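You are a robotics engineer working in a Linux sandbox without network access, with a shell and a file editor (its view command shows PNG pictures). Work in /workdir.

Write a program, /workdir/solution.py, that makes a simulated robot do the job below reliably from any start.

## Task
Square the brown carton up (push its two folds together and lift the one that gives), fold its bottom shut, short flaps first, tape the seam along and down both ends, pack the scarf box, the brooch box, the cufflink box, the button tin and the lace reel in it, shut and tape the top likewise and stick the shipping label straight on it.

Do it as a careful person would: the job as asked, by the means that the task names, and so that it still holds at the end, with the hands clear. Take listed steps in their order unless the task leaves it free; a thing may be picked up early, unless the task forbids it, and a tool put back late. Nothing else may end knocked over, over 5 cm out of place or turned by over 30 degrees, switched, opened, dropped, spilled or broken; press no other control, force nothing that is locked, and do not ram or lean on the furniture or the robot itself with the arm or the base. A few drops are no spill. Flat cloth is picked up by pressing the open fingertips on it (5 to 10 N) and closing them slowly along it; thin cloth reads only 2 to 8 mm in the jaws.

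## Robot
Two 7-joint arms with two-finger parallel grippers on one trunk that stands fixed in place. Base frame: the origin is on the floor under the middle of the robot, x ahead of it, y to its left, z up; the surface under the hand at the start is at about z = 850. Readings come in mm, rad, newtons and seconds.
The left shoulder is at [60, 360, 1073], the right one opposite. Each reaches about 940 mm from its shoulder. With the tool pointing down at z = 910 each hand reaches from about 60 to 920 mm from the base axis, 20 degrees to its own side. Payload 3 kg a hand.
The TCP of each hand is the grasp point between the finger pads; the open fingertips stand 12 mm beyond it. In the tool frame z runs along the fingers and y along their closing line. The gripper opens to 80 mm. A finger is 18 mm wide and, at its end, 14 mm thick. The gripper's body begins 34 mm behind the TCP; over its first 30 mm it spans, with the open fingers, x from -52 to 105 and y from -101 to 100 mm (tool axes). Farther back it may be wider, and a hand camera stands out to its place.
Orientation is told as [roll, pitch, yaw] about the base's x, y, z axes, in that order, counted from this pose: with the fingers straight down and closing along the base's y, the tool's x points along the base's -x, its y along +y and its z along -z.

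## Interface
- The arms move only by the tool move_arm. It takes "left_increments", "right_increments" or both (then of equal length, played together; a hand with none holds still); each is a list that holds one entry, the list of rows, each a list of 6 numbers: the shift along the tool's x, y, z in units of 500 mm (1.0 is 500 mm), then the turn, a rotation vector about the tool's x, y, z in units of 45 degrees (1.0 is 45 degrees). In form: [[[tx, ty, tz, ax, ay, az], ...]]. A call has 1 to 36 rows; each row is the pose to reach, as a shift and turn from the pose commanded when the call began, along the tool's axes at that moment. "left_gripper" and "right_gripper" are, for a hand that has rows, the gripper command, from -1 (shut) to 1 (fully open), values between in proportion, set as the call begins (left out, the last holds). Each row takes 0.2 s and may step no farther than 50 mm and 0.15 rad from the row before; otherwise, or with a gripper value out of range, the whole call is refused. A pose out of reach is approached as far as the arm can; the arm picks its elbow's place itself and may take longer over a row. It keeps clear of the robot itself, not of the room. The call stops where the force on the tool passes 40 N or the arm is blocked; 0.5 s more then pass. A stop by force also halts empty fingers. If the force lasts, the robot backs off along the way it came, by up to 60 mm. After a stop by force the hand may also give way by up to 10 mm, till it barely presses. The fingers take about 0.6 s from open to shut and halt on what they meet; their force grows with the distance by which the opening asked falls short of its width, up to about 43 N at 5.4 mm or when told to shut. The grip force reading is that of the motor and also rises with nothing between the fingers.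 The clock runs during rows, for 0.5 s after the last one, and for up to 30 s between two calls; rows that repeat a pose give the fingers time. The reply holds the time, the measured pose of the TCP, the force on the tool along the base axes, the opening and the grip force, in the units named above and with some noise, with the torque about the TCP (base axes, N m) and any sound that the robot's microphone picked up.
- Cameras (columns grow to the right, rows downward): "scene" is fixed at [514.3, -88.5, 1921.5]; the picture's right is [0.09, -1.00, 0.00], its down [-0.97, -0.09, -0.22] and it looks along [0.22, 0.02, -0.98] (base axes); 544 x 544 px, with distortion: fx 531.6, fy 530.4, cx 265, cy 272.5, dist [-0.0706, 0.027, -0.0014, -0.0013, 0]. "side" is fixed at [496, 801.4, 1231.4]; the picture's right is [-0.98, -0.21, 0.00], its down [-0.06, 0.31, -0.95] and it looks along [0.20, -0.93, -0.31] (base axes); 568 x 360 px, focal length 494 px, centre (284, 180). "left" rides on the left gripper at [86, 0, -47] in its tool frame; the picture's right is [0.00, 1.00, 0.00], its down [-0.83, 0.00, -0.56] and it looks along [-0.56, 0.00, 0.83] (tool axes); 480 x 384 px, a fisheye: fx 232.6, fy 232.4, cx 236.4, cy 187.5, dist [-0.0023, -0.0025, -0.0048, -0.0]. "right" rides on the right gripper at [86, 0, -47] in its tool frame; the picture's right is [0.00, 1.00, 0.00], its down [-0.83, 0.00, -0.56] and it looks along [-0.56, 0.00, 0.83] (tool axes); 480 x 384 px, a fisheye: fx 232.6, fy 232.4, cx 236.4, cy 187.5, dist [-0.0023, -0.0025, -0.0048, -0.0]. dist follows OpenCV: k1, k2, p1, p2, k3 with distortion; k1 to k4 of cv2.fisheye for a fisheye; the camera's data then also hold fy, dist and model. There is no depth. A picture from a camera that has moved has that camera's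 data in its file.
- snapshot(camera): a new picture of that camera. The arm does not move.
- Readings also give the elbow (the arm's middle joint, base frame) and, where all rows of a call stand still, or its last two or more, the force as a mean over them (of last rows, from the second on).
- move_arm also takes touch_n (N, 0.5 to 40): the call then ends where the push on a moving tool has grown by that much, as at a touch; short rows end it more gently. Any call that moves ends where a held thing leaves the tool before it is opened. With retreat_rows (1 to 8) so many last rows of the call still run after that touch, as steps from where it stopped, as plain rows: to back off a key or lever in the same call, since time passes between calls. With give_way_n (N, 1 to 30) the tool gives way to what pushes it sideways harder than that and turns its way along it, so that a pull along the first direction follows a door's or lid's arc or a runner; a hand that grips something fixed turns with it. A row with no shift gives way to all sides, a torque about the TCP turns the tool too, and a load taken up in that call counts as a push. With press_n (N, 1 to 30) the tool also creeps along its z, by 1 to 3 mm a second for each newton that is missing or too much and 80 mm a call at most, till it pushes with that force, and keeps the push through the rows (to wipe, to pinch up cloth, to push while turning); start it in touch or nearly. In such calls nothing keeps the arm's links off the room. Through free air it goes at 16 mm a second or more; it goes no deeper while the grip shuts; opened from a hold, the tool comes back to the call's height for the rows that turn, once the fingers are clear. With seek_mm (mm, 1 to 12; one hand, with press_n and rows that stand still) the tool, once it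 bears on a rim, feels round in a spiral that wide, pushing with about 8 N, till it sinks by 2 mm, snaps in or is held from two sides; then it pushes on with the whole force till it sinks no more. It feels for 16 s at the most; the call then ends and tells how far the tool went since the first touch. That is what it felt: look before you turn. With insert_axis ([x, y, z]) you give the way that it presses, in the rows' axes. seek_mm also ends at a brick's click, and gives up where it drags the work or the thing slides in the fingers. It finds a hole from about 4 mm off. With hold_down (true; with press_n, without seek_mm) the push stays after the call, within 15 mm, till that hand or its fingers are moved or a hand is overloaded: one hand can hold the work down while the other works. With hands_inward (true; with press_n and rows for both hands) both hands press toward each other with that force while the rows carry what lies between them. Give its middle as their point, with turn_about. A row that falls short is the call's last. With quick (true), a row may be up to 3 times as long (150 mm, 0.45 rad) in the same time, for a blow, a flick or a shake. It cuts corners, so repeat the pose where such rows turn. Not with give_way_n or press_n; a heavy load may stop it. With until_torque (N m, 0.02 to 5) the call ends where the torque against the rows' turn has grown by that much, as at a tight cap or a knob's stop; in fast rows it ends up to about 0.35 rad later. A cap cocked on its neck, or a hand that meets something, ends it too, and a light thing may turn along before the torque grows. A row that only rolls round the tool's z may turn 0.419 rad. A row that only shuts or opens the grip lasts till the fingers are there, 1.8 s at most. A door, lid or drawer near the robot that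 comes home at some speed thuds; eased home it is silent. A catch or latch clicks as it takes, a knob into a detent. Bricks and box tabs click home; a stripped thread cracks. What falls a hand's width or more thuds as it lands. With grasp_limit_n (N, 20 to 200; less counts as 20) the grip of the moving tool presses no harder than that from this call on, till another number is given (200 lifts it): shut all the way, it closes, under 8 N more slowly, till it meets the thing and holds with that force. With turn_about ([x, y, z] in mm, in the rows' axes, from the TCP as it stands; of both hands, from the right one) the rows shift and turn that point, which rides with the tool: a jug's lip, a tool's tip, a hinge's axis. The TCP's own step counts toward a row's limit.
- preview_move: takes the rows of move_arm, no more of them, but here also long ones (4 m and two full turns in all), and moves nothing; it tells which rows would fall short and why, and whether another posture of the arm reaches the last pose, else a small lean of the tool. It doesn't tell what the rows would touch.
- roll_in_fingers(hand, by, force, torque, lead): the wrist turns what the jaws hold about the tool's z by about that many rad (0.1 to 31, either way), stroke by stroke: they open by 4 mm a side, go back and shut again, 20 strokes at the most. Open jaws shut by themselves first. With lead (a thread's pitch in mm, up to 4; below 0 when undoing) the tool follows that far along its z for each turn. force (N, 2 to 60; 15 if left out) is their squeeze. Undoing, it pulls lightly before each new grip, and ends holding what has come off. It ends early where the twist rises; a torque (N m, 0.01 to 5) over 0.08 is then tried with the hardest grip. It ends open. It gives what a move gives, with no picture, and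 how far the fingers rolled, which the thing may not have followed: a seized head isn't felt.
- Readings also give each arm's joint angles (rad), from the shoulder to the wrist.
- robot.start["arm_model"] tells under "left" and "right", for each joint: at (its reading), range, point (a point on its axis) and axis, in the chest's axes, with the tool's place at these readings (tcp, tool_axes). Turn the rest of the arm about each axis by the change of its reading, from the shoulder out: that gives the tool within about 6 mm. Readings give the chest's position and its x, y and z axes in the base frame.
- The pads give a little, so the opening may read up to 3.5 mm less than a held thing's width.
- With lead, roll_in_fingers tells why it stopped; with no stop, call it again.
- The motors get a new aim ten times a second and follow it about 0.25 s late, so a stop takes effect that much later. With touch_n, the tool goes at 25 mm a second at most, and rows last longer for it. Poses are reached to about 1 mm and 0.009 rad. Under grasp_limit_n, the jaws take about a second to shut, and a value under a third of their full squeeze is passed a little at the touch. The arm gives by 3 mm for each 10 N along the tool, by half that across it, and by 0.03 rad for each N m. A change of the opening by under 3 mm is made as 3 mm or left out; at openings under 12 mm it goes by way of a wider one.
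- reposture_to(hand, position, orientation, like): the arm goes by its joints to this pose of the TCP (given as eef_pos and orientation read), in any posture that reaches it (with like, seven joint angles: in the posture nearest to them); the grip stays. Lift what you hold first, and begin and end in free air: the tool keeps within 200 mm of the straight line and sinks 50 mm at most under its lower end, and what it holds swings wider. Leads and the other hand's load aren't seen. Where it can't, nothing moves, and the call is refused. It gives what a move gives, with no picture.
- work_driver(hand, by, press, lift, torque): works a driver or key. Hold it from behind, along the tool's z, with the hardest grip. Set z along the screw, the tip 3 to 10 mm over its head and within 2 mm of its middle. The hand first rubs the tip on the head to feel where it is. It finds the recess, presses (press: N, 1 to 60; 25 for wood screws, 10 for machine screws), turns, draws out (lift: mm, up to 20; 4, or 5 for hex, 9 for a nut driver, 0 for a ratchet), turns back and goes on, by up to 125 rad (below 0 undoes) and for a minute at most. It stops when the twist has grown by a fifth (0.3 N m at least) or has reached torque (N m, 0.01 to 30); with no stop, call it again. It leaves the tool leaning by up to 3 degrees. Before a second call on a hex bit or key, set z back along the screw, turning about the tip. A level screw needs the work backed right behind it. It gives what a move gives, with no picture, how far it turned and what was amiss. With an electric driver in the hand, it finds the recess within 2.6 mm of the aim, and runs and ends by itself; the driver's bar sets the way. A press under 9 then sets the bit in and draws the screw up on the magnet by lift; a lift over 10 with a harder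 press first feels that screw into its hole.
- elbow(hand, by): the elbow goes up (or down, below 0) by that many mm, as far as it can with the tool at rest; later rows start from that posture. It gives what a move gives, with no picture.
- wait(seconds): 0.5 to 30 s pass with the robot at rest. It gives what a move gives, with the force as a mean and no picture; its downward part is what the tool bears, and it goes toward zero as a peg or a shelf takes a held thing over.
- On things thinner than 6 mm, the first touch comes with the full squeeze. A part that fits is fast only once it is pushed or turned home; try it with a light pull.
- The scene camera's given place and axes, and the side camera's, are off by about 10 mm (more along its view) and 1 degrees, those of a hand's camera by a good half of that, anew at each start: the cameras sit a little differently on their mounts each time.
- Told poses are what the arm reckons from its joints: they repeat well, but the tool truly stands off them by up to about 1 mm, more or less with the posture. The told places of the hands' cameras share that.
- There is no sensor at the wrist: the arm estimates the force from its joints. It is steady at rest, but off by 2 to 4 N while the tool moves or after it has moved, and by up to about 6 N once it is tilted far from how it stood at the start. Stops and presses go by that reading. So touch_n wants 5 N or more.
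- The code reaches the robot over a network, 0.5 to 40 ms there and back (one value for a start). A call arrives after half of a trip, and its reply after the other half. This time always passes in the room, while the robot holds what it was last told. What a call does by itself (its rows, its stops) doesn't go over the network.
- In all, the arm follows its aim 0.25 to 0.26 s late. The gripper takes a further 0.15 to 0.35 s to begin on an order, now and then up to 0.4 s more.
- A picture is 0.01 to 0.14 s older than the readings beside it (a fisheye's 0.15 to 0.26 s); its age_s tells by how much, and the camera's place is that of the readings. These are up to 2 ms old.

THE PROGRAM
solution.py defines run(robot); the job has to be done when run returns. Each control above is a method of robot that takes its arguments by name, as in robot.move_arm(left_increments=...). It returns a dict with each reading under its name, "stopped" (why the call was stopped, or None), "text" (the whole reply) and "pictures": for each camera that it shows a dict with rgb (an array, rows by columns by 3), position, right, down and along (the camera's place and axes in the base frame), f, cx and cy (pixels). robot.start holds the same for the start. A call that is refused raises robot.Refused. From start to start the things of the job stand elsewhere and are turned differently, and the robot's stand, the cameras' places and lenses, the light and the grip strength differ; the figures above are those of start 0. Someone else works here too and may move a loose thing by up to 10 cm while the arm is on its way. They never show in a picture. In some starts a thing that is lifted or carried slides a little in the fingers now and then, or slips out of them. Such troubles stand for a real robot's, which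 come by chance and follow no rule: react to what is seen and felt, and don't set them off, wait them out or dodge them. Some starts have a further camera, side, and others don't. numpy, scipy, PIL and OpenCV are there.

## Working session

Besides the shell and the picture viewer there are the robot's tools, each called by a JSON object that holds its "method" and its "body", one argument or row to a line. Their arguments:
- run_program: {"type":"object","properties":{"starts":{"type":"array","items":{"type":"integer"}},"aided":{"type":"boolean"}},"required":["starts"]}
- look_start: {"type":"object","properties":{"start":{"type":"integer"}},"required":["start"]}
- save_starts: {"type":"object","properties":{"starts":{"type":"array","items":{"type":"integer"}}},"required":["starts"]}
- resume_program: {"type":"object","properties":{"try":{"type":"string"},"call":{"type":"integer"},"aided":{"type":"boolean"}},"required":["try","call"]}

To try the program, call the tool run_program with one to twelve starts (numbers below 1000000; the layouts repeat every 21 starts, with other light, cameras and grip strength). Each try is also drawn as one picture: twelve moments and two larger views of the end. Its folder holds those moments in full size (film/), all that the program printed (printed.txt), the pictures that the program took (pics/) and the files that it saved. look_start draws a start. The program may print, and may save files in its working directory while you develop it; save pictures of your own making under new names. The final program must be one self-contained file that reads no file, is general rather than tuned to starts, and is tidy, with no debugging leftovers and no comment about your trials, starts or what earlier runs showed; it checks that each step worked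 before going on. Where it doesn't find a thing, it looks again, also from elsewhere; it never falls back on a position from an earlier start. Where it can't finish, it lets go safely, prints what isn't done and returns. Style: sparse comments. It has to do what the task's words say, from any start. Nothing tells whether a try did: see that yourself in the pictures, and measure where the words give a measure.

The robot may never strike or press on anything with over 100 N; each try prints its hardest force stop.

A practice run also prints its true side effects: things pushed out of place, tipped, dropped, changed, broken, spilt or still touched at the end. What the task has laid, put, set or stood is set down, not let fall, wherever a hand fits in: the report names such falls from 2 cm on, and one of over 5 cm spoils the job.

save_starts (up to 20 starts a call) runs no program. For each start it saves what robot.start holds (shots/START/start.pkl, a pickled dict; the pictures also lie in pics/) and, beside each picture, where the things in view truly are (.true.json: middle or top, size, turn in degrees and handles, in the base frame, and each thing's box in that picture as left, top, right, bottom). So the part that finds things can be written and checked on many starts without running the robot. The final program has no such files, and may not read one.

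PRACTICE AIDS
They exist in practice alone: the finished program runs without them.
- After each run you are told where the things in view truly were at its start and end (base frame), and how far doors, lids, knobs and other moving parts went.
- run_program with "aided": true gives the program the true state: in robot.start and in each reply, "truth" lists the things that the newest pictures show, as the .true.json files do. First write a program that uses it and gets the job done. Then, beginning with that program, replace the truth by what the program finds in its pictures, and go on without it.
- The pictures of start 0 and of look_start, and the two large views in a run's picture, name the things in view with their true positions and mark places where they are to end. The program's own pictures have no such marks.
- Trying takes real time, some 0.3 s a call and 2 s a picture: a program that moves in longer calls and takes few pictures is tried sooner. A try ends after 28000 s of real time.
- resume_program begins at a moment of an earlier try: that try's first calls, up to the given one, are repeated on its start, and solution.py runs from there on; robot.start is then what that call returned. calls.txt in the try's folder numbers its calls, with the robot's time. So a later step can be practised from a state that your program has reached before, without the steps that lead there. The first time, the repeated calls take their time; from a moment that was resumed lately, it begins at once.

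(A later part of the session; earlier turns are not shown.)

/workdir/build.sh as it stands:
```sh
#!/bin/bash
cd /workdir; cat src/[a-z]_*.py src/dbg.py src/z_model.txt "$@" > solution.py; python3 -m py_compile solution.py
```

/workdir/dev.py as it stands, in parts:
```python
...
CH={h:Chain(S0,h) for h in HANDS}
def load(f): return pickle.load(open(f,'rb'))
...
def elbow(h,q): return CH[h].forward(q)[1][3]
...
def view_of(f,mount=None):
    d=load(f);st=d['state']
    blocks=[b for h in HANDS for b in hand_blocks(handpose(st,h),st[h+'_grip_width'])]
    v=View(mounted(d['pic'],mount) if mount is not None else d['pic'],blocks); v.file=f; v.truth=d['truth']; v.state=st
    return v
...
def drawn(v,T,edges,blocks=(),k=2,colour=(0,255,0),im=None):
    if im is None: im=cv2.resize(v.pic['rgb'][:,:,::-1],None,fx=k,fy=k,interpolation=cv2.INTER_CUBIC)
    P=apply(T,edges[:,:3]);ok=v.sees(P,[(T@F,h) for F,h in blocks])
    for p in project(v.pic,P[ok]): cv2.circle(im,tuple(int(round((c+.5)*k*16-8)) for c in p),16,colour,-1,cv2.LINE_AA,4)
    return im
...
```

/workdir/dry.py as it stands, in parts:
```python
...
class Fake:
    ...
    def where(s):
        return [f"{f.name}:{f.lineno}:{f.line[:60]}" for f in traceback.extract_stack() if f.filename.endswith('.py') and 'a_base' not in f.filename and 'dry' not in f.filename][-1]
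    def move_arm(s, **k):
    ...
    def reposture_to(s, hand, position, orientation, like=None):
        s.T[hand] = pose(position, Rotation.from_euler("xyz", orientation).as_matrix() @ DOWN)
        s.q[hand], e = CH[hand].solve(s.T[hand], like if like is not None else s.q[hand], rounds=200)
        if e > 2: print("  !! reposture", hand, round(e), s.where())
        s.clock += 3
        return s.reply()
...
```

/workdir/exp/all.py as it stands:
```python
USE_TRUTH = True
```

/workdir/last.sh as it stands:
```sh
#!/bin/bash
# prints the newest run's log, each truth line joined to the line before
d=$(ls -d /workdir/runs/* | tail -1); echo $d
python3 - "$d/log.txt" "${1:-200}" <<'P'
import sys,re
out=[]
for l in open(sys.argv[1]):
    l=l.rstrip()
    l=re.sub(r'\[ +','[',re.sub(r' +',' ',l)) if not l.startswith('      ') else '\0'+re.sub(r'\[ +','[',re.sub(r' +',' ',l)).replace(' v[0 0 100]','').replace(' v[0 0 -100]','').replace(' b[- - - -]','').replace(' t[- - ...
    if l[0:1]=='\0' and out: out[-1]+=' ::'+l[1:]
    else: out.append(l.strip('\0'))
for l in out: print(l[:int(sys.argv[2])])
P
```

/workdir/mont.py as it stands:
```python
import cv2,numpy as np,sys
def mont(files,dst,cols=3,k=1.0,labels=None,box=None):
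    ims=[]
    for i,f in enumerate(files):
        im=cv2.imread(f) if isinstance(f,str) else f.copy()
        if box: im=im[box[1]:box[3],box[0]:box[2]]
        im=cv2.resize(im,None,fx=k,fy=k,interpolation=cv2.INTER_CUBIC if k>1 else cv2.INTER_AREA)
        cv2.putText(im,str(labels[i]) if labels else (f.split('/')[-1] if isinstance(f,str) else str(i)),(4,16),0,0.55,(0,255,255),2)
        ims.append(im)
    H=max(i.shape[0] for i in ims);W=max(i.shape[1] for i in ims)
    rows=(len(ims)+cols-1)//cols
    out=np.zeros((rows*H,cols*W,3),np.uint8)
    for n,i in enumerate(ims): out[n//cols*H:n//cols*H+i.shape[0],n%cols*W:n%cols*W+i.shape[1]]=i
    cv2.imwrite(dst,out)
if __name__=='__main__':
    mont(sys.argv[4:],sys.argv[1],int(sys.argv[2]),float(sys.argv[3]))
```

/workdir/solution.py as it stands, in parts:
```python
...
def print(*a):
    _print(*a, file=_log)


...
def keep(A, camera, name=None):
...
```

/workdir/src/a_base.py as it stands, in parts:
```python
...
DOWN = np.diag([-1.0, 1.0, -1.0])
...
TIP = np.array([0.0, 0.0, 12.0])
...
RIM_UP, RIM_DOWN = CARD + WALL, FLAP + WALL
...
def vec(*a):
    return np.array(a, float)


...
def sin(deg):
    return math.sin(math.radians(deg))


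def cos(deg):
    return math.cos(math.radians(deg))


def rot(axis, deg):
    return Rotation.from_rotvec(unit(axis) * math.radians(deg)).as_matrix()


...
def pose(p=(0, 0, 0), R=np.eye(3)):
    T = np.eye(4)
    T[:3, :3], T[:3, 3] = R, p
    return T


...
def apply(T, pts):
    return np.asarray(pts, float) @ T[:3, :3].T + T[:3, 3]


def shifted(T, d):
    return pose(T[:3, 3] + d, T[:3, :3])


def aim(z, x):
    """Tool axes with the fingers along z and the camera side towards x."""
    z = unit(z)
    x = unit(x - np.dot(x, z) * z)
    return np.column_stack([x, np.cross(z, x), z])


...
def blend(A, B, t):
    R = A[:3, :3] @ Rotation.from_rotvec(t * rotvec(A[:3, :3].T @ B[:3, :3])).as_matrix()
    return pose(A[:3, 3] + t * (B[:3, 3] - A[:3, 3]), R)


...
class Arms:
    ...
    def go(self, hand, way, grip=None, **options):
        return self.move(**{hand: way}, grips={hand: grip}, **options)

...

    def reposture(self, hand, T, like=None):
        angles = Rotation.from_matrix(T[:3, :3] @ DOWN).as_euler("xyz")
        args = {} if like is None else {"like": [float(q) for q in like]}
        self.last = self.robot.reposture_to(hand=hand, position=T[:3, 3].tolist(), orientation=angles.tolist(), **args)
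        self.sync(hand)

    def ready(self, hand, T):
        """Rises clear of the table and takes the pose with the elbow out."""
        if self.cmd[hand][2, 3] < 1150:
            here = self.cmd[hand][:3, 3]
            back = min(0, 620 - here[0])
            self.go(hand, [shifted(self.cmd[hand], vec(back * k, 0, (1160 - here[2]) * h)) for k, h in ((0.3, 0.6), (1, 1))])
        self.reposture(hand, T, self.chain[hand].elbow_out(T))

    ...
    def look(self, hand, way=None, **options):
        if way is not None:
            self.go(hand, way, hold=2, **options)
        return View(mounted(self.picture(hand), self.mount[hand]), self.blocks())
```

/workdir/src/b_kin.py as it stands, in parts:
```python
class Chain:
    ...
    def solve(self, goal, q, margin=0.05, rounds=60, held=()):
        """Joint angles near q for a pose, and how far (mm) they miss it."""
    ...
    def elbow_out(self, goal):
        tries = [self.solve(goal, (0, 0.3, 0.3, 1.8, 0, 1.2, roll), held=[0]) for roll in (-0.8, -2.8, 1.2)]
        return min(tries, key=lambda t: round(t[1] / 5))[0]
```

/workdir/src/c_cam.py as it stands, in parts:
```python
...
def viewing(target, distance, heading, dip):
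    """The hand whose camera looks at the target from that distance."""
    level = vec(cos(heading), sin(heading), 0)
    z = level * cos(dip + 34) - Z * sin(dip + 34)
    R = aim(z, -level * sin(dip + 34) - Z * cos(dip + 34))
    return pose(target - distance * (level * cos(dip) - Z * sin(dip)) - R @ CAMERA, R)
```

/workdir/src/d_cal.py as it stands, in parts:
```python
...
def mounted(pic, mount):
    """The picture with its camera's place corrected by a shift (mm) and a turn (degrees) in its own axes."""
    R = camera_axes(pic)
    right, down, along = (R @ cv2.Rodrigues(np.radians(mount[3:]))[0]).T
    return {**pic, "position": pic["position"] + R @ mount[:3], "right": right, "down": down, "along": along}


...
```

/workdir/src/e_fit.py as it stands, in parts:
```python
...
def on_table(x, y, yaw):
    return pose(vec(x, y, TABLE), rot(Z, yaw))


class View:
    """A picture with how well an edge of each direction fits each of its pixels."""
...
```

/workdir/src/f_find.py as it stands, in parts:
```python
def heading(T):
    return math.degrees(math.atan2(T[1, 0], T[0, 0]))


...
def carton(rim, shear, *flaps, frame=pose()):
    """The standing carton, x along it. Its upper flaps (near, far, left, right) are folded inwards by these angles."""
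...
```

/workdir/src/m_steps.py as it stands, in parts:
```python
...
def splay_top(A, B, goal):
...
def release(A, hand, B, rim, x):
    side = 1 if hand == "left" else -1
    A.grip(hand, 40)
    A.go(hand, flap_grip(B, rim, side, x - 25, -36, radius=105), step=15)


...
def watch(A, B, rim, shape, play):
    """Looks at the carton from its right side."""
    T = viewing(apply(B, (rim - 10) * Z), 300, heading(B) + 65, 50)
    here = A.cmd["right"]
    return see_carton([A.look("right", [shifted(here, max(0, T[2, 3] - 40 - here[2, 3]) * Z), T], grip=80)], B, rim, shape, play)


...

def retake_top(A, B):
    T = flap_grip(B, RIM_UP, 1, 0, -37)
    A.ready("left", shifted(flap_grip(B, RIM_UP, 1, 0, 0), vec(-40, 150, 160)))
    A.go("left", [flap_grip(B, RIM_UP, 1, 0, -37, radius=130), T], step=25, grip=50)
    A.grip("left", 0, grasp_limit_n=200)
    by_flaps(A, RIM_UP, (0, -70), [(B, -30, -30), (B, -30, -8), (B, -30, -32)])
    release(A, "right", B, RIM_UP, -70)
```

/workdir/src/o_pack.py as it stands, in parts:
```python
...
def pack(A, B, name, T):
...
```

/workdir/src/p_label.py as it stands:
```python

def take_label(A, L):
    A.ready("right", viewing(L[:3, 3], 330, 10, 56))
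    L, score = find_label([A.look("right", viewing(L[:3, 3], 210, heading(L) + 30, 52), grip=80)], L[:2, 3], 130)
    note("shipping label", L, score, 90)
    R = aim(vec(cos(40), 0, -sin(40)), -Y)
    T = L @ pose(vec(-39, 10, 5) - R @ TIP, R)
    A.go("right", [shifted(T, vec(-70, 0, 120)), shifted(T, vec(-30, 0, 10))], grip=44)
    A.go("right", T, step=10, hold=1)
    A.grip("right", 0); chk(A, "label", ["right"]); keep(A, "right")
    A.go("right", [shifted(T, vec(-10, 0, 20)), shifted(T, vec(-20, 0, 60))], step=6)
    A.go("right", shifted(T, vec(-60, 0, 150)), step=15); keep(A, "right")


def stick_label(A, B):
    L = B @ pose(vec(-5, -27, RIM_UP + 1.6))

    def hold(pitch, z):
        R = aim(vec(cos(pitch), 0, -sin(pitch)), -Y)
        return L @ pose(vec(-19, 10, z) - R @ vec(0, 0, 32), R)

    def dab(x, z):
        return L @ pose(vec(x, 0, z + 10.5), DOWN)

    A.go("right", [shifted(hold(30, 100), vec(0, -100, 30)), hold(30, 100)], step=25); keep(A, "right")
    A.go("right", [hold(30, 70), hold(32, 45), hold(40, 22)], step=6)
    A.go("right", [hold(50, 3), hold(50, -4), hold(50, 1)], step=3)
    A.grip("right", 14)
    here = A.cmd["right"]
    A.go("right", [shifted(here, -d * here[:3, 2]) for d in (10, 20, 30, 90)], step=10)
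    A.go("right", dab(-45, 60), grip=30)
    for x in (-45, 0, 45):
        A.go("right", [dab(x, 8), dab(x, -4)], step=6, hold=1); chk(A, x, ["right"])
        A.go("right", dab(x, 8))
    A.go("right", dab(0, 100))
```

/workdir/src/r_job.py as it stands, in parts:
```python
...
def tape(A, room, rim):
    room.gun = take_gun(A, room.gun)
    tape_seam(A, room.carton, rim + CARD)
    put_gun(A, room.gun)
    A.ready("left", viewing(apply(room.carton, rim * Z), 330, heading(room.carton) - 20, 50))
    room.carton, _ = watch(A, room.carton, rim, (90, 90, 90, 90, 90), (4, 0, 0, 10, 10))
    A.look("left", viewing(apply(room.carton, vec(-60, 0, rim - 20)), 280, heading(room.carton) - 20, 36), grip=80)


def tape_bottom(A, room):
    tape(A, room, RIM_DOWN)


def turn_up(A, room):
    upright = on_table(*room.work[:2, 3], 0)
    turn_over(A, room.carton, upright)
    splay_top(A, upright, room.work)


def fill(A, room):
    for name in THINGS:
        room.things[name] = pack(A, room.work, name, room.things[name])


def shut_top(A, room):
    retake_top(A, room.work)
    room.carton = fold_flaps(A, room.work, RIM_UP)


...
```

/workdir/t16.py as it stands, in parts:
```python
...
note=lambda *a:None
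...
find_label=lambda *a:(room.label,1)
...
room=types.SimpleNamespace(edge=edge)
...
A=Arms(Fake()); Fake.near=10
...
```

```bash
cd /workdir && sed -i "s/and 'dry' not in f.filename\]/and 'dry' not in f.filename and f.name!='mv' and f.name!='<lambda>']/" dry.py && grep -h -A1 "over\]" runs/061*/log.txt | head -3; grep -h "^\[ *[-0-9]" runs/060*/log.txt runs/061*/log.txt | head; cat > t17.py <<'E'
exec(open('dev.py').read())
print(CH['right'].low,CH['right'].high)
for Lp,Bp in (((871,-428,6),(676,-53)),((984,-318,1),(700,-40)),((843,-272,-8),(645,-90))):
    L=shifted(on_table(*Lp),75*Z);B=on_table(*Bp,-11)
    R = aim(vec(cos(40), 0, -sin(40)), -Y);T = L @ pose(vec(-39, 10, 5) - R @ TIP, R)
    M=B @ pose(vec(-5, -27, RIM_UP + 1.6))
    def hold(pitch, z):
        R = aim(vec(cos(pitch), 0, -sin(pitch)), -Y)
        return M @ pose(vec(-19, 10, z) - R @ vec(0, 0, 32), R)
    way=[shifted(T,vec(-70,0,120)),T,shifted(T,vec(-60,0,150)),hold(30,100),hold(32,45),hold(50,0),shifted(hold(50,0),-90*hold(50,0)[:3,2])]
    for q1 in (-1.2,-0.6,0,0.6,1.2,1.8):
        o=''
        q=None
        for W in way[:2]+way[3:6]:
            sols=[CH['right'].solve(W,(q1,0.6,a,1.6,b,0.8,c),held=[0]) for a in (-0.8,0.5) for b in (-1.5,0,1.5) for c in (-2,0.5)]
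            sols=[s for s,e in sols if e<1 and s[5]>0 and elbow('right',s)[2]>1050]
            o+=' | '+(' '.join('%4.1f'%x for x in min(sols,key=lambda s:abs(s[4]))[[2,4,5,6]])+' ez%4.0f'%elbow('right',min(sols,key=lambda s:abs(s[4])))[2] if sols else '-')
        print(q1,o)
    print()
E
python3 t17.py
```

```text
[over] t=706.2 | r [ 646  -41 1072] e1.0/0.00 F[-0.2  0.8 -0.3] w0.4
    [[[681.0, -63.0, 1037.0], -108.0, 44, [1000.0, 1074.0]]]
[-0.3  0.2  0.4  1.8  0.6  1.3 -1.9] [ 0.   0.6 -0.   1.7 -0.3  0.  -1.3]
[-0.3  0.2  0.5  1.8  0.6  1.3 -1.9] [ 1.9  0.8 -1.4  2.1 -0.4  0.3 -0.1]
[70] t=707.3 | r [ 646  -41 1042] e1.0/0.00 F[-0.4  0.1  1.2] w0.4
[45] t=708.9 | r [ 646  -41 1018] e0.3/0.00 F[-0.6  1.1  0.8] w0.4
[22] t=710.2 | r [649 -41 998] e1.2/0.01 F[-0.6  0.4 -0.3] w0.4
[3] t=711.5 | r [653 -43 983] e1.5/0.00 F[ 0.1 -1.3  0.4] w0.4
[-4] t=712.7 | r [653 -43 981] e4.2/0.01 F[-3.8 -2.1 10.9] w0.4
[-2.86 -1.73 -2.86  0.47 -2.86 -0.58 -3.65] [2.86 1.73 2.86 3.04 2.86 3.12 2.08]
-1.2  |  1.1 -1.4  0.1 -0.8 ez1308 | - |  1.6 -0.7  0.1  0.0 ez1318 |  1.7  1.3  0.2 -1.5 ez1164 | -
-0.6  | - | - |  1.3 -1.7  0.8  0.4 ez1372 |  1.3 -1.9  1.0  0.5 ez1337 |  1.3 -1.6  1.0  0.2 ez1304
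0  |  0.0  1.3  0.1 -2.9 ez1355 |  0.0  1.7  0.1 -3.3 ez1270 |  0.6 -1.6  0.7  0.4 ez1380 |  0.6 -1.7  0.7  0.5 ez1368 |  0.5 -1.3  0.6  0.2 ez1355
0.6  | -0.7  1.5  0.2 -3.0 ez1350 | -0.8  1.9  0.4 -3.1 ez1245 | -0.0 -1.6  0.6  0.4 ez1380 | -0.0 -1.6  0.6  0.5 ez1369 | -0.1 -1.1  0.5  0.1 ez1358
1.2  | - | - | -0.6 -1.5  0.6  0.4 ez1380 | -0.7 -1.5  0.5  0.5 ez1367 | -0.7 -0.8  0.3 -0.1 ez1353
1.8  | -1.8 -1.6  0.4 -0.7 ez1260 | - | -1.3 -1.3  0.4  0.4 ez1369 | -1.4 -1.0  0.1  0.3 ez1316 | -1.3  0.9  0.3 -1.3 ez1255

-1.2  | - | - | - | - | -
-0.6  |  0.8 -1.3  0.3 -0.6 ez1265 |  1.2 -1.9  0.6 -0.7 ez1093 |  1.3 -1.8  1.0  0.4 ez1340 |  1.4 -2.0  1.2  0.4 ez1282 |  1.4 -1.8  1.2  0.1 ez1237
0  |  0.0 -0.4  0.1 -1.2 ez1295 |  0.0 -0.4  0.0 -1.2 ez1176 |  0.6 -1.6  0.7  0.4 ez1370 |  0.6 -1.7  0.8  0.5 ez1356 |  0.6 -1.3  0.6  0.1 ez1341
0.6  | -0.6  1.0  0.2 -2.2 ez1276 | -0.9  1.5  0.4 -2.3 ez1127 | -0.0 -1.5  0.6  0.4 ez1371 | -0.0 -1.6  0.6  0.5 ez1359 | -0.1 -1.1  0.5  0.0 ez1347
1.2  | - | - | -0.7 -1.4  0.5  0.4 ez1369 | -0.7 -1.5  0.5  0.5 ez1354 | -0.7 -0.7  0.3 -0.2 ez1338
1.8  | - | - | -1.4 -0.9  0.2  0.1 ez1326 | -1.3  0.2  0.0 -0.6 ez1252 | -1.4  1.3  0.6 -1.5 ez1160

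-1.2  | - | - | - |  1.6 -1.2  0.1  0.5 ez1327 |  1.7  1.2  0.4 -1.5 ez1229
-0.6  |  0.7 -1.5  0.3 -0.0 ez1361 |  0.8 -2.0  0.5  0.1 ez1257 |  1.1 -1.6  0.6  0.5 ez1391 |  1.2 -1.8  0.7  0.6 ez1381 |  1.1 -1.4  0.7  0.2 ez1362
0  |  0.1 -1.4  0.2 -0.0 ez1365 |  0.1 -1.8  0.2  0.3 ez1288 |  0.5 -1.6  0.6  0.5 ez1392 |  0.5 -1.7  0.6  0.6 ez1383 |  0.5 -1.3  0.5  0.2 ez1373
0.6  | -0.6 -1.2  0.1 -0.1 ez1364 | - | -0.1 -1.6  0.6  0.5 ez1392 | -0.1 -1.7  0.6  0.6 ez1383 | -0.1 -1.2  0.4  0.1 ez1374
1.2  | - | -1.2  1.9  0.4 -2.3 ez1153 | -0.6 -1.6  0.6  0.5 ez1392 | -0.7 -1.7  0.6  0.6 ez1383 | -0.8 -1.1  0.3  0.1 ez1372
1.8  | - | - | -1.2 -1.7  0.7  0.5 ez1390 | -1.3 -1.6  0.4  0.6 ez1377 | -1.3 -0.0  0.1 -0.7 ez1335
```

```bash
cd /workdir && python3 - <<'E'
s=open('/workdir/src/a_base.py').read()
s=s.replace('''    def ready(self, hand, T):
        """Rises clear of the table and takes the pose with the elbow out."""''','''    def ready(self, hand, T, like=None):
        """Rises clear of the table and takes the pose, by default with the elbow out."""''').replace("self.reposture(hand, T, self.chain[hand].elbow_out(T))","self.reposture(hand, T, self.chain[hand].elbow_out(T) if like is None else like)")
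s=s.replace('''    def reposture(self, hand, T, like=None):
        angles = Rotation.from_matrix(T[:3, :3] @ DOWN).as_euler("xyz")
        args = {} if like is None else {"like": [float(q) for q in like]}
        self.last = self.robot.reposture_to(hand=hand, position=T[:3, 3].tolist(), orientation=angles.tolist(), **args)
''','''    def reposture(self, hand, T, like):
        angles = Rotation.from_matrix(T[:3, :3] @ DOWN).as_euler("xyz")
        self.last = self.robot.reposture_to(hand=hand, position=T[:3, 3].tolist(), orientation=angles.tolist(), like=[float(q) for q in like])
''')
open('/workdir/src/a_base.py','w').write(s)

s=open('/workdir/src/p_label.py').read()
a=s.index("def take_label"); b=s.index('''    A.go("right", T, step=10, hold=1)''')
s=s[:a]+'''def reaching(pitch):
    """Axes of the right hand with its fingers forward and down, one jaw above the other."""
    return aim(vec(cos(pitch), 0, -sin(pitch)), -Y)


def reach_out(A, high, work):
    """Takes a posture whose wrist bends up and down, since it is nearly straight at the work."""
    A.ready("right", high, A.chain["right"].solve(work, (0, 0.6, 0, 1.6, -1.57, 0.3, 0.3), held=[4])[0])


def take_label(A, L):
    grip = pose(vec(-39, 10, 5) - reaching(40) @ TIP, reaching(40))
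    reach_out(A, shifted(L @ grip, vec(-130, 0, 220)), L @ grip)
    L, score = find_label([A.look("right", shifted(L @ grip, vec(-70, 0, 120)), grip=80)], L[:2, 3], 130)
    note("shipping label", L, score, 90)
    T = L @ grip
    A.go("right", [shifted(T, vec(-70, 0, 120)), shifted(T, vec(-30, 0, 10))], grip=44)
'''+s[b:]
s=s.replace('''        R = aim(vec(cos(pitch), 0, -sin(pitch)), -Y)
        return L @ pose(vec(-19, 10, z) - R @ vec(0, 0, 32), R)''','''        return L @ pose(vec(-19, 10, z) - reaching(pitch) @ vec(0, 0, 32), reaching(pitch))''')
s=s.replace('''    A.go("right", [shifted(hold(30, 100), vec(0, -100, 30)), hold(30, 100)], step=25); keep(A, "right")''','''    reach_out(A, shifted(hold(30, 100), vec(0, -100, 90)), hold(30, 100))
    A.go("right", hold(30, 100), step=25); keep(A, "right")''')
s=s.replace('''    A.go("right", dab(-45, 60), grip=30)''','''    A.ready("right", dab(-45, 190))
    A.go("right", dab(-45, 30), grip=30)''')
open('/workdir/src/p_label.py','w').write(s)

s=open('/workdir/src/r_job.py').read()
a=s.index('''    A.ready("left", viewing(apply(room.carton, rim * Z)'''); b=s.index("def tape_bottom")
s=s[:a]+'''    near = apply(room.carton, vec(-60, 0, rim - 20))
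    A.ready("left", viewing(near, 420, heading(room.carton) - 20, 50))
    A.look("left", viewing(near, 280, heading(room.carton) - 10, 36), grip=80)
    A.go("left", pose(vec(520, 250, 1170), DOWN))
    room.carton, _ = watch(A, room.carton, rim, (90, 90, 90, 90, 90), (4, 0, 0, 10, 10))


'''+s[b:]
s=s.replace('''    splay_top(A, upright, room.work)''','''    room.carton = room.work @ pose(R=rot(Z, -8))
    splay_top(A, upright, room.carton)''').replace("pack(A, room.work, name","pack(A, room.carton, name").replace("retake_top(A, room.work)","retake_top(A, room.carton, room.work)")
open('/workdir/src/r_job.py','w').write(s)
s=open('/workdir/src/m_steps.py').read()
s=s.replace("def retake_top(A, B):","def retake_top(A, B, goal):").replace('''[(B, -30, -30), (B, -30, -8), (B, -30, -32)])
    release(A, "right", B, RIM_UP, -70)''','''[(B, -30, -30), (blend(B, goal, 0.5), -30, -20), (goal, -30, -8), (goal, -30, -32)])
    release(A, "right", goal, RIM_UP, -70)''')
open('/workdir/src/m_steps.py','w').write(s)
E
for a in "1 551 -543" "2 585 -426" "0 500 -544" "19 551 -395"; do python3 t16.py $a 2>&1 | cut -c1-180; done
```

```text
[700.   -83.15 -90.  ] [676.   -53.15 -11.  ]
== open_carton 6.9 1
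  ~~ hands 9 cam/bar take_flaps:122:A.move(*[shifted(T, 45 * Z) for T in grips], grips={"left": 
  ~~ hands 9 cam/bar take_flaps:123:A.move(*grips, step=15, hold=1)
  ~~ hands 9 cam/bar take_flaps:124:A.move(*grips, grips={"left": 0, "right": 0}, hold=3); chk(A
== shut_bottom 102.1 33
  ~~ hands 9 black/bar fold_flaps:229:A.go("left", [corner(B, rim, 20), corner(B, rim, 42)], turn=
== tape_bottom 187.10000000000002 77
== turn_up 287.0 118
== fill 344.50000000000017 139
  !! left miss 0 q4 1.18 j7 0.05 [681. -39. 962.] [ 0.1  0.8  0.7  1.3 -0.5  1.2  2. ] pack:65:A.go("left", shifted(place, 25 * Z), step=20)
  !! left miss 0 q4 1.33 j7 0.04 [681. -39. 937.] [ 0.1  0.9  0.7  1.3 -0.5  1.1  2. ] pack:66:A.go("left", place, step=6, hold=1); chk(A, "down")
  !! left miss 0 q4 1.34 j7 0.04 [681. -39. 937.] [ 0.1  0.9  0.7  1.3 -0.5  1.1  2. ] pack:67:A.grip("left", size[1] + 14)
  !! left miss 0 q4 1.14 j7 0.05 [ 681.  -39. 1075.] [ 0.1  0.8  0.8  1.1 -0.4  1.4  2. ] pack:68:A.go("left", [shifted(place, 30 * Z), above], step=20, hold=
== shut_top 449.00000000000017 184
  !! left miss 0 q4 1.11 j7 0.04 [ 620.  -39. 1160.] [ 0.   0.5  0.9  1.3 -0.3  1.5  2. ] retake_top:244:A.ready("left", shifted(flap_grip(B, RIM_UP, 1, 0, 0), vec(-
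  ~~ hands 9 black/bar fold_flaps:229:A.go("left", [corner(B, rim, 20), corner(B, rim, 42)], turn=
== tape_top 547.8000000000002 234
== label 648.4000000000001 276
[720. -15. -90.] [700. -40. -11.]
== open_carton 6.9 1
  ~~ hands 9 cam/bar take_flaps:122:A.move(*[shifted(T, 45 * Z) for T in grips], grips={"left": 
  ~~ hands 9 cam/bar take_flaps:123:A.move(*grips, step=15, hold=1)
  ~~ hands 9 cam/bar take_flaps:124:A.move(*grips, grips={"left": 0, "right": 0}, hold=3); chk(A
== shut_bottom 98.69999999999999 33
  ~~ hands 9 black/bar fold_flaps:229:A.go("left", [corner(B, rim, 20), corner(B, rim, 42)], turn=
== tape_bottom 183.70000000000002 77
== turn_up 283.2 118
== fill 341.10000000000014 139
== shut_top 469.00000000000006 188
  !! left miss 0 q4 1.04 j7 0.06 [ 620.  -26. 1160.] [-0.   0.5  0.9  1.3 -0.3  1.4  2. ] retake_top:244:A.ready("left", shifted(flap_grip(B, RIM_UP, 1, 0, 0), vec(-
  ~~ hands 9 black/bar fold_flaps:229:A.go("left", [corner(B, rim, 20), corner(B, rim, 42)], turn=
== tape_top 567.8 238
== label 667.9999999999998 280
[655.   -91.84 -90.  ] [645.   -61.84 -11.  ]
== open_carton 6.9 1
  ~~ hands 9 cam/bar take_flaps:122:A.move(*[shifted(T, 45 * Z) for T in grips], grips={"left": 
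  ~~ hands 9 cam/bar take_flaps:123:A.move(*grips, step=15, hold=1)
  ~~ hands 9 cam/bar take_flaps:124:A.move(*grips, grips={"left": 0, "right": 0}, hold=3); chk(A
== shut_bottom 102.9 33
  ~~ hands 9 black/bar fold_flaps:229:A.go("left", [corner(B, rim, 20), corner(B, rim, 42)], turn=
== tape_bottom 187.90000000000003 77
== turn_up 287.59999999999997 118
== fill 344.70000000000016 139
  !! left miss 0 q4 1.29 j7 0.04 [ 650.  -48. 1075.] [ 0.   0.7  0.8  1.3 -0.4  1.3  2. ] pack:64:A.go("left", [shifted(grip, 60 * Z), out, *swing(out, pose(h
  !! left miss 0 q4 1.33 j7 0.02 [650. -48. 962.] [ 0.1  0.7  0.7  1.5 -0.4  1.1  2.1] pack:65:A.go("left", shifted(place, 25 * Z), step=20)
  !! left miss 0 q4 1.46 j7 0.02 [650. -48. 937.] [ 0.1  0.8  0.7  1.5 -0.4  1.   2.1] pack:66:A.go("left", place, step=6, hold=1); chk(A, "down")
  !! left miss 0 q4 1.47 j7 0.02 [650. -48. 937.] [ 0.1  0.8  0.7  1.5 -0.4  1.   2.1] pack:67:A.grip("left", size[1] + 14)
  !! left miss 0 q4 1.30 j7 0.02 [ 650.  -48. 1075.] [ 0.1  0.7  0.7  1.3 -0.4  1.3  2. ] pack:68:A.go("left", [shifted(place, 30 * Z), above], step=20, hold=
== shut_top 462.20000000000005 186
  !! left miss 0 q4 1.22 j7 0.05 [ 620.  -48. 1160.] [ 0.1  0.5  0.8  1.2 -0.3  1.5  2. ] retake_top:244:A.ready("left", shifted(flap_grip(B, RIM_UP, 1, 0, 0), vec(-
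  ~~ hands 9 black/bar fold_flaps:229:A.go("left", [corner(B, rim, 20), corner(B, rim, 42)], turn=
== tape_top 560.8000000000001 236
== label 661.4 278
Traceback (most recent call last):
  File "/workdir/t16.py", line 25, in <module>
    room.carton=tframe(T['brown carton'])
                       ~^^^^^^^^^^^^^^^^
KeyError: 'brown carton'
```

```bash
cd /workdir && sed -i 's/room.work @ pose(R=rot(Z, -8))/room.work @ pose(R=rot(Z, -12))/' src/r_job.py && ./build.sh exp/all.py
```

```text
(no output)
```

{"method": "run_program", "body": {
  "starts": [1],
  "aided": true
}}

```text
start 1: the program ran to its end; ended at 195 s after 104 calls; force stops 0; side effects: pc carton back bottom is still touched; pc carton right bottom is still touched; picture: runs/064_start1/film.png
truly, at the start (base frame, mm): brown carton middle [735.0, -85.0, 852.0], turned -106.0 degrees; scarf box middle [646.0, 304.0, 872.0], turned 36.0 degrees; brown carton inside top [692.0, -73.0, 928.0], turned -106.0 degrees; brooch box middle [657.0, 207.0, 871.0], turned 36.0 degrees; cufflink box middle [735.0, 264.0, 873.0], turned 36.0 degrees; button tin middle [706.0, 140.0, 873.0], turned 36.0 degrees; lace reel middle [784.0, 197.0, 873.0], turned 36.0 degrees; shipping label middle [871.0, -428.0, 925.0], turned -84.0 degrees; brown carton back bottom flap middle [608.0, -204.0, 861.0], turned to 0.0 degrees (shut 90.0, open 0.0); brown carton back wall middle [693.0, -229.0, 861.0], turned to 178.0 degrees (shut 90.0, open 0.0); brown carton right bottom flap middle [602.0, -239.0, 854.0], turned to -0.0 degrees (shut 90.0, open 0.0); brown carton right wall middle [684.0, -263.0, 854.0], turned to 2.0 degrees (shut 90.0, open 0.0); brown carton front bottom flap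 middle [650.0, -60.0, 852.0], turned to 0.0 degrees (shut 90.0, open 0.0); brown carton back top flap middle [779.0, -254.0, 861.0], turned to 0.0 degrees (shut 90.0, open 0.0); brown carton left bottom flap middle [664.0, -28.0, 858.0], turned to 0.0 degrees (shut 90.0, open 0.0); brown carton right top flap middle [765.0, -286.0, 854.0], turned to -0.0 degrees (shut 90.0, open 0.0)
truly, at the end (base frame, mm): brown carton middle [634.0, -131.0, 978.0], turned -13.0 degrees; scarf box middle [646.0, 304.0, 872.0], turned 36.0 degrees; brown carton inside top [651.0, -56.0, 1023.0], turned -13.0 degrees; brooch box middle [657.0, 207.0, 871.0], turned 36.0 degrees; cufflink box middle [735.0, 264.0, 873.0], turned 36.0 degrees; button tin middle [706.0, 140.0, 873.0], turned 36.0 degrees; lace reel middle [784.0, 197.0, 873.0], turned 36.0 degrees; shipping label middle [871.0, -428.0, 925.0], turned -84.0 degrees; brown carton right bottom flap middle [741.0, -73.0, 1046.0], turned to 53.7 degrees (shut 90.0, open 0.0); brown carton right wall middle [769.0, -83.0, 976.0], turned to 82.7 degrees (shut 90.0, open 0.0); brown carton left bottom flap middle [582.0, -45.0, 1046.0], turned to 58.8 degrees (shut 90.0, open 0.0); brown carton back bottom flap middle [688.0, 18.0, 1066.0], turned to -6.2 degrees (shut 90.0, open 0.0); brown carton back wall middle [686.0, 14.0, 978.0], turned to 97.3 degrees (shut 90.0, open 0.0); brown carton left wall middle [551.0, -33.0, 980.0], turned to 82.7 degrees (shut 90.0, open 0.0); brown carton front bottom flap middle [630.0, -151.0, 1061.0], turned to -33.0 degrees (shut 90.0, open 0.0); brown carton right top flap middle [768.0, -83.0, 891.0], turned to -0.0 degrees (shut 90.0, open 0.0)
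truly, parts that move: brown carton back bottom flap turns from 90 (shut) to 0 (open) degrees: 0 at the start, -67.4 to 0.3 on the way, -6.2 at the end; brown carton back wall turns from 90 (shut) to 0 (open) degrees: 178 at the start, 45 to 178 on the way, 97.3 at the end; brown carton right bottom flap turns from 90 (shut) to 0 (open) degrees: -0 at the start, -0 to 54 on the way, 53.7 at the end; brown carton right wall turns from 90 (shut) to 0 (open) degrees: 2 at the start, 2 to 135 on the way, 82.7 at the end; brown carton front bottom flap turns from 90 (shut) to 0 (open) degrees: 0 at the start, -67.7 to 0.4 on the way, -33 at the end; brown carton back top flap turns from 90 (shut) to 0 (open) degrees: 0 at the start, 0 to 1.8 on the way, 1.2 at the end; brown carton left bottom flap turns from 90 (shut) to 0 (open) degrees: 0 at the start, 0 to 115.7 on the way, 58.8 at the end; brown carton right top flap turns from 90 (shut) to 0 (open) degrees: -0 at the start, -0 to -0 on the way, -0 at the end
```

```bash
cd /workdir && ./last.sh 190
```

```text
/workdir/runs/064_start1
=== 0 survey t=0.0
edge 551.6875 mat 76.86133824444482 gun [751.9 -542.5 -0.5] label [871.2 -426.3 5.6] carton [735.3 -83.5 -105.9] flat [700. -83.1 -90. ] work [676.7 -53.1 -11. ]
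=== 1 open_carton t=15.6
[slid] t=32.2 | r [700 -184 875] e3.3/0.00 F[-2. 2.7 6.3] w80.1 :: wall=2 b[- R-0 - B0] t[- R-0 F0 B0] at [700.7 -159.8 856.1] yaw -94.2 v[100 -7 0]
SEEN p11 brown carton [706.2 -84.2 -93.9] err [-0.9 0.1 0.1] score 0.43
[slid] t=40.6 | r [700 -183 875] e2.9/0.01 F[-0.7 1.2 6.5] w80.1 :: wall=2 b[- R-0 - B0] t[- R-0 F0 B0] at [700.3 -158.8 856.1] yaw -92.0 v[100 -3 1]
SEEN p12 brown carton [703.1 -82.9 -91.8] err [-1.1 0.1 0.2] score 0.42
[in] t=53.3 | l [708 40 864] e6.8/0.00 F[1.3 14.2 0.2] w0.0 | r [695 -351 867] e7.9/0.01 F[0.5 -13.1 1.4] w0.0 :: wall=2 b[L0 R-0 F0 -] t[L0 R-0 - -] at [701.5 -154.6 856.1] yaw -92.1 v[100 
[20] t=57.2 | l [707 39 864] e5.3/0.00 F[1.6 11.7 0. ] w0.0 | r [695 -344 914] e6.3/0.01 F[0.1 -9.5 1.4] w0.0 :: wall=20 b[L0 R-0 F0 -] t[L0 R-0 - -] at [702. -152. 879.6] yaw -91.8 v[100 -3
[top] t=66.7 | l [710 96 874] e6.2/0.04 F[2.7 14.9 1.2] w0.0 | r [702 -172 1007] e11.1/0.01 F[-1. -5. 17.8] w0.0 :: wall=101 b[L0 R-0 - -] t[L0 R-0 - -] at [705.3 -61.3 927.1] yaw -91.6 v[10
SEEN p13 tube [705. -82.4 -93.2] 42 score 0.33 err [-1.9 0.6 -1.4] -1
[grip] t=88.2 | l [590 -189 957] e1.3/0.01 F[2.3 1.6 2. ] w3.4 :: wall=43 b[L0 R-0 F0 B0] t[- R-0 - B0] at [702.6 -138.9 905.1] yaw -91.8 v[100 -3 0]
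[down] t=97.2 | l [658 21 1088] e2.1/0.01 F[3.7 0.4 0.4] w3.4 :: wall=55 b[L0 R-0 F0 B-0] t[- R-0 - B0] at [632.3 -50.6 977. ] yaw 14.7 v[0 1 -100]
SEEN p15 carton [698. -59.1 14.9] [46 2 12 -9 -1] score 0.20 err [18.3 -11.4 0.1] [-8. 2. 12. -9. -1.]
[both] t=116.7 | l [659 21 1087] e1.0/0.00 F[2.6 1.3 -1.1] w3.4 | r [563 -135 1086] e0.9/0.01 F[-2. -1. 0.6] w3.4 :: wall=54 b[L0 R-0 F0 B-0] t[- - - B0] at [632.4 -51.8 976.3] yaw 14.6
[sheared] t=123.6 | l [652 54 1081] e5.3/0.02 F[5.6 7.8 5.4] w4.5 | r [764 -79 1080] e7.5/0.02 F[-2.6 -7. 7.6] w4.8 :: wall=135 b[L0 R-0 F-26 B-26] t[- - - B2] at [729.5 -5.7 976.3] yaw 19.5
[square] t=127.4 | l [651 50 1079] e1.8/0.00 F[4. -0.3 2. ] w3.4 | r [660 -168 1078] e1.2/0.01 F[0.9 3.8 3.8] w3.4 :: wall=89 b[L0 R-0 F-29 B-29] t[- - - B1] at [677.1 -53.5 976.3] yaw 15.4
=== 2 shut_bottom t=136.7
SEEN p16 carton [675.2 -52.8 -11. ] [86 1 -4 -24 -34] score 0.38 err [-2.2 1.9 0.2] [1. 1. -4. -2. -1.]
[75] t=150.8 | l [696 43 1082] e1.6/0.01 F[4. -1.6 0.9] w3.4 | r [605 -61 1059] e4.8/0.01 F[3.1 3.6 9.7] w0.0 :: wall=99 b[L56 R-0 F-33 B-23] t[L0 - - -] at [689.3 -57.5 976.6] yaw -10.6
[81] t=151.7 | r [607 -61 1055] e4.9/0.00 F[3.5 5.2 9. ] w0.0 :: wall=99 b[L64 R-0 F-33 B-23] t[L0 - - -] at [689.3 -57.8 976.5] yaw -10.4
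[87] t=152.6 | r [609 -62 1051] e5.1/0.01 F[5.5 5.1 9.3] w0.0 :: wall=98 b[L72 R-0 F-33 B-23] t[L0 - - -] at [689.2 -57.7 976.5] yaw -10.3
[93] t=153.6 | r [610 -62 1050] e8.1/0.01 F[3.6 -0.3 16. ] w0.0 :: wall=98 b[L72 R-0 F-33 B-23] t[L0 - - -] at [689.2 -57.5 976.4] yaw -10.2
[draw 4] t=154.3 | r [606 -62 1048] e6.9/0.01 F[6.2 -0.4 11.7] w0.0 :: wall=96 b[L77 R-0 F-33 B-23] t[L0 - - -] at [686.3 -57.2 976.6] yaw -10.4
[draw 8] t=155.0 | r [602 -62 1046] e5.4/0.01 F[5.4 -1.2 9.8] w0.0 :: wall=94 b[L81 R-0 F-33 B-23] t[L0 - - -] at [683.3 -56.8 976.7] yaw -10.8
[99] t=156.0 | r [602 -62 1046] e8.3/0.01 F[6.4 -1.4 16.8] w0.0 :: wall=94 b[L81 R-0 F-33 B-23] t[L0 - - -] at [683. -56.2 976.7] yaw -10.8
[draw 12] t=156.9 | r [598 -62 1041] e4.1/0.01 F[4.9 -0.9 8.4] w0.0 :: wall=92 b[L93 R-0 F-36 B-23] t[L0 - F1 -] at [680.3 -56.1 976.7] yaw -10.9
[105] t=157.8 | r [598 -62 1036] e4.2/0.01 F[3.5 0.2 8.4] w0.0 :: wall=92 b[L101 R-0 F-38 B-23] t[L0 - F1 -] at [680. -56.1 976.7] yaw -11.0
[126] t=159.0 | l [696 43 1082] e1.6/0.01 F[2. 0.4 3.1] w3.4 | r [597 -61 1029] e4.3/0.02 F[3.5 -0.8 6. ] w0.0 :: wall=92 b[L116 R-0 F-42 B-23] t[L0 - F1 -] at [679.4 -55.7 976.7] yaw -11.2
[off] t=161.3 | l [696 43 1082] e1.6/0.01 F[3.4 0.2 3.3] w3.4 | r [586 -58 1081] e0.7/0.01 F[0.9 1.7 -1.1] w0.0 :: wall=91 b[L59 R-0 F-33 B-22] t[L0 - - -] at [678.6 -55.3 976.3] yaw -11.0
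[corner] t=171.1 | l [593 41 1088] e2.1/0.01 F[2.8 1.1 3.6] w3.4 | r [674 -168 1136] e1.4/0.01 F[0.6 1. -0.2] w0.0 :: wall=83 b[L59 R-0 F-33 B-2] t[L0 - - -] at [668.6 -55. 976.6] yaw -11.6
SEEN p17 carton [666.8 -52. -11.1] [87 65 -6 -2 -34] score 0.31 err [-11.3 2.9 0.3] [4. 6. -6. 1. -1.]
[75] t=183.7 | l [592 44 1086] e2.3/0.02 F[1.5 5.8 2.8] w5.6 | r [737 -70 1075] e19.4/0.01 F[-1.6 -4.6 29.5] w0.0 :: wall=77 b[L59 R46 F-33 B-10] t[- R-0 - -] at [657.2 -58.5 976.3] yaw -12.
[81] t=184.6 | r [735 -70 1072] e22.4/0.02 F[-2.7 -6.1 37. ] w0.0 :: wall=77 b[L59 R50 F-33 B-12] t[- R-0 - -] at [657.1 -59.3 976.3] yaw -12.7
[draw 4] t=185.4 | r [738 -70 1070] e21.0/0.01 F[-5.3 -4. 34.5] w0.0 :: wall=77 b[L59 R50 F-33 B-12] t[- R-0 - -] at [657.1 -59.5 976.4] yaw -12.3
[draw 8] t=186.1 | r [742 -70 1068] e19.0/0.01 F[-5.8 -3.2 30.7] w0.0 :: wall=77 b[L59 R50 F-33 B-13] t[- R-0 - -] at [657.2 -59.8 976.6] yaw -12.3
[draw 12] t=186.8 | r [745 -71 1066] e16.7/0.01 F[-3.8 -2.6 27.8] w0.0 :: wall=77 b[L59 R51 F-33 B-13] t[- R-0 - -] at [657.2 -60. 976.6] yaw -12.2
[draw 16] t=187.6 | r [749 -72 1064] e14.4/0.01 F[-4. -0.9 23.4] w0.0 :: wall=77 b[L59 R51 F-33 B-13] t[- R-0 - -] at [657.3 -60.1 976.7] yaw -12.2
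[draw 10] t=188.5 | r [747 -73 1062] e13.6/0.01 F[8. -1.6 19.9] w0.0 :: wall=78 b[L59 R51 F-33 B-12] t[- R-0 - -] at [656.2 -61. 976.4] yaw -12.3
[draw 4] t=189.4 | r [744 -74 1061] e13.9/0.02 F[17. -3.6 19. ] w0.0 :: wall=78 b[L59 R52 F-33 B-12] t[- R-0 - -] at [655. -61.7 976.2] yaw -12.6
[draw -2] t=190.4 | r [740 -76 1060] e15.7/0.03 F[22.6 -7.2 17.1] w0.0 :: wall=79 b[L59 R53 F-33 B-11] t[- R-0 - -] at [652.4 -62.1 976.2] yaw -13.9
[draw -8] t=191.3 | r [736 -78 1059] e17.9/0.03 F[27. -11. 16.9] w0.0 :: wall=79 b[L59 R54 F-33 B-11] t[- R-0 - -] at [649. -62.5 976.2] yaw -15.0
[draw 0] t=192.3 | r [739 -76 1060] e14.5/0.02 F[11.1 -10.6 16.1] w0.0 :: wall=79 b[L59 R54 F-33 B-12] t[- R-0 - -] at [650.2 -61.5 977. ] yaw -14.5 v[-1 0 -100]
[draw 8] t=193.2 | r [743 -74 1062] e12.9/0.01 F[0.4 -6.5 19.3] w0.0 :: wall=78 b[L59 R54 F-33 B-13] t[- R-0 - -] at [652.6 -61.2 978.1] yaw -13.0 v[-1 1 -100]
[draw 16] t=194.1 | r [749 -72 1062] e12.7/0.01 F[-1.7 -0.8 20.7] w0.0 :: wall=83 b[L59 R54 F-33 B-6] t[- R-0 - -] at [659.5 -58.5 977.8] yaw -12.6 v[-1 0 -100]
FAILED ['main:1288', 'shut_bottom:1160', 'fold_flaps:847'] a short flap catches on the rim
[fail] t=194.1 | l [590 43 1090] e4.2/0.01 F[-6.7 5.1 9. ] w4.2 | r [749 -72 1062] e12.7/0.01 F[-1.7 -0.8 20.7] w0.0
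[-0. 0. 0.5 2.3 -1.1 0.2 1.3] [0.1 0.7 0.5 1.2 -0.4 1.3 -0.8] :: see wall=83 b[L59 R54 F-33 B-6] t[- R-0 - -] at [659.6 -58.2 977.8] yaw -12.8 v[-2 0 -100]
```

```bash
cd /workdir && python3 - <<'E'
s=open('dev.py').read()
s=s.replace("v=View(mounted(d['pic'],mount) if mount is not None else d['pic'],blocks)","mount=d.get('mount') if mount is None else mount\n    v=View(mounted(d['pic'],mount) if mount is not None else d['pic'],blocks)")
s+='''
_dbg=open('/workdir/src/dbg.py').read()
for _name in ('truth','true_front','true_box','true_carton','flat'):
    _a=_dbg.index('def %s('%_name); exec(_dbg[_a:_dbg.index('\\n\\n\\n',_a)])
def as_A(*vs): return types.SimpleNamespace(last={'truth':[t for v in vs for t in v.truth or []]})
def pfile(d,n): return glob.glob(f'{d}/p{n:02d}_*.pkl')[0]
'''
open('dev.py','w').write(s)
E
cat > t18.py <<'E'
exec(open('dev.py').read())
d='runs/064_start1';ims=[]
for n in (15,16,17):
    k,B,rim,shape=load(f'{d}/p{n:02d}.fit');vs=[view_of(pfile(d,i)) for i in range(n-k+1,n+1)]
    M,sh=true_carton(as_A(*vs),B,rim);sh=np.nan_to_num(sh)
    for v in vs: ims.append(drawn(v,M,*carton(rim,*sh),k=2))
mont(ims,'v/a.png',2,1)
E
python3 t18.py
```

```text
(no output)
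```

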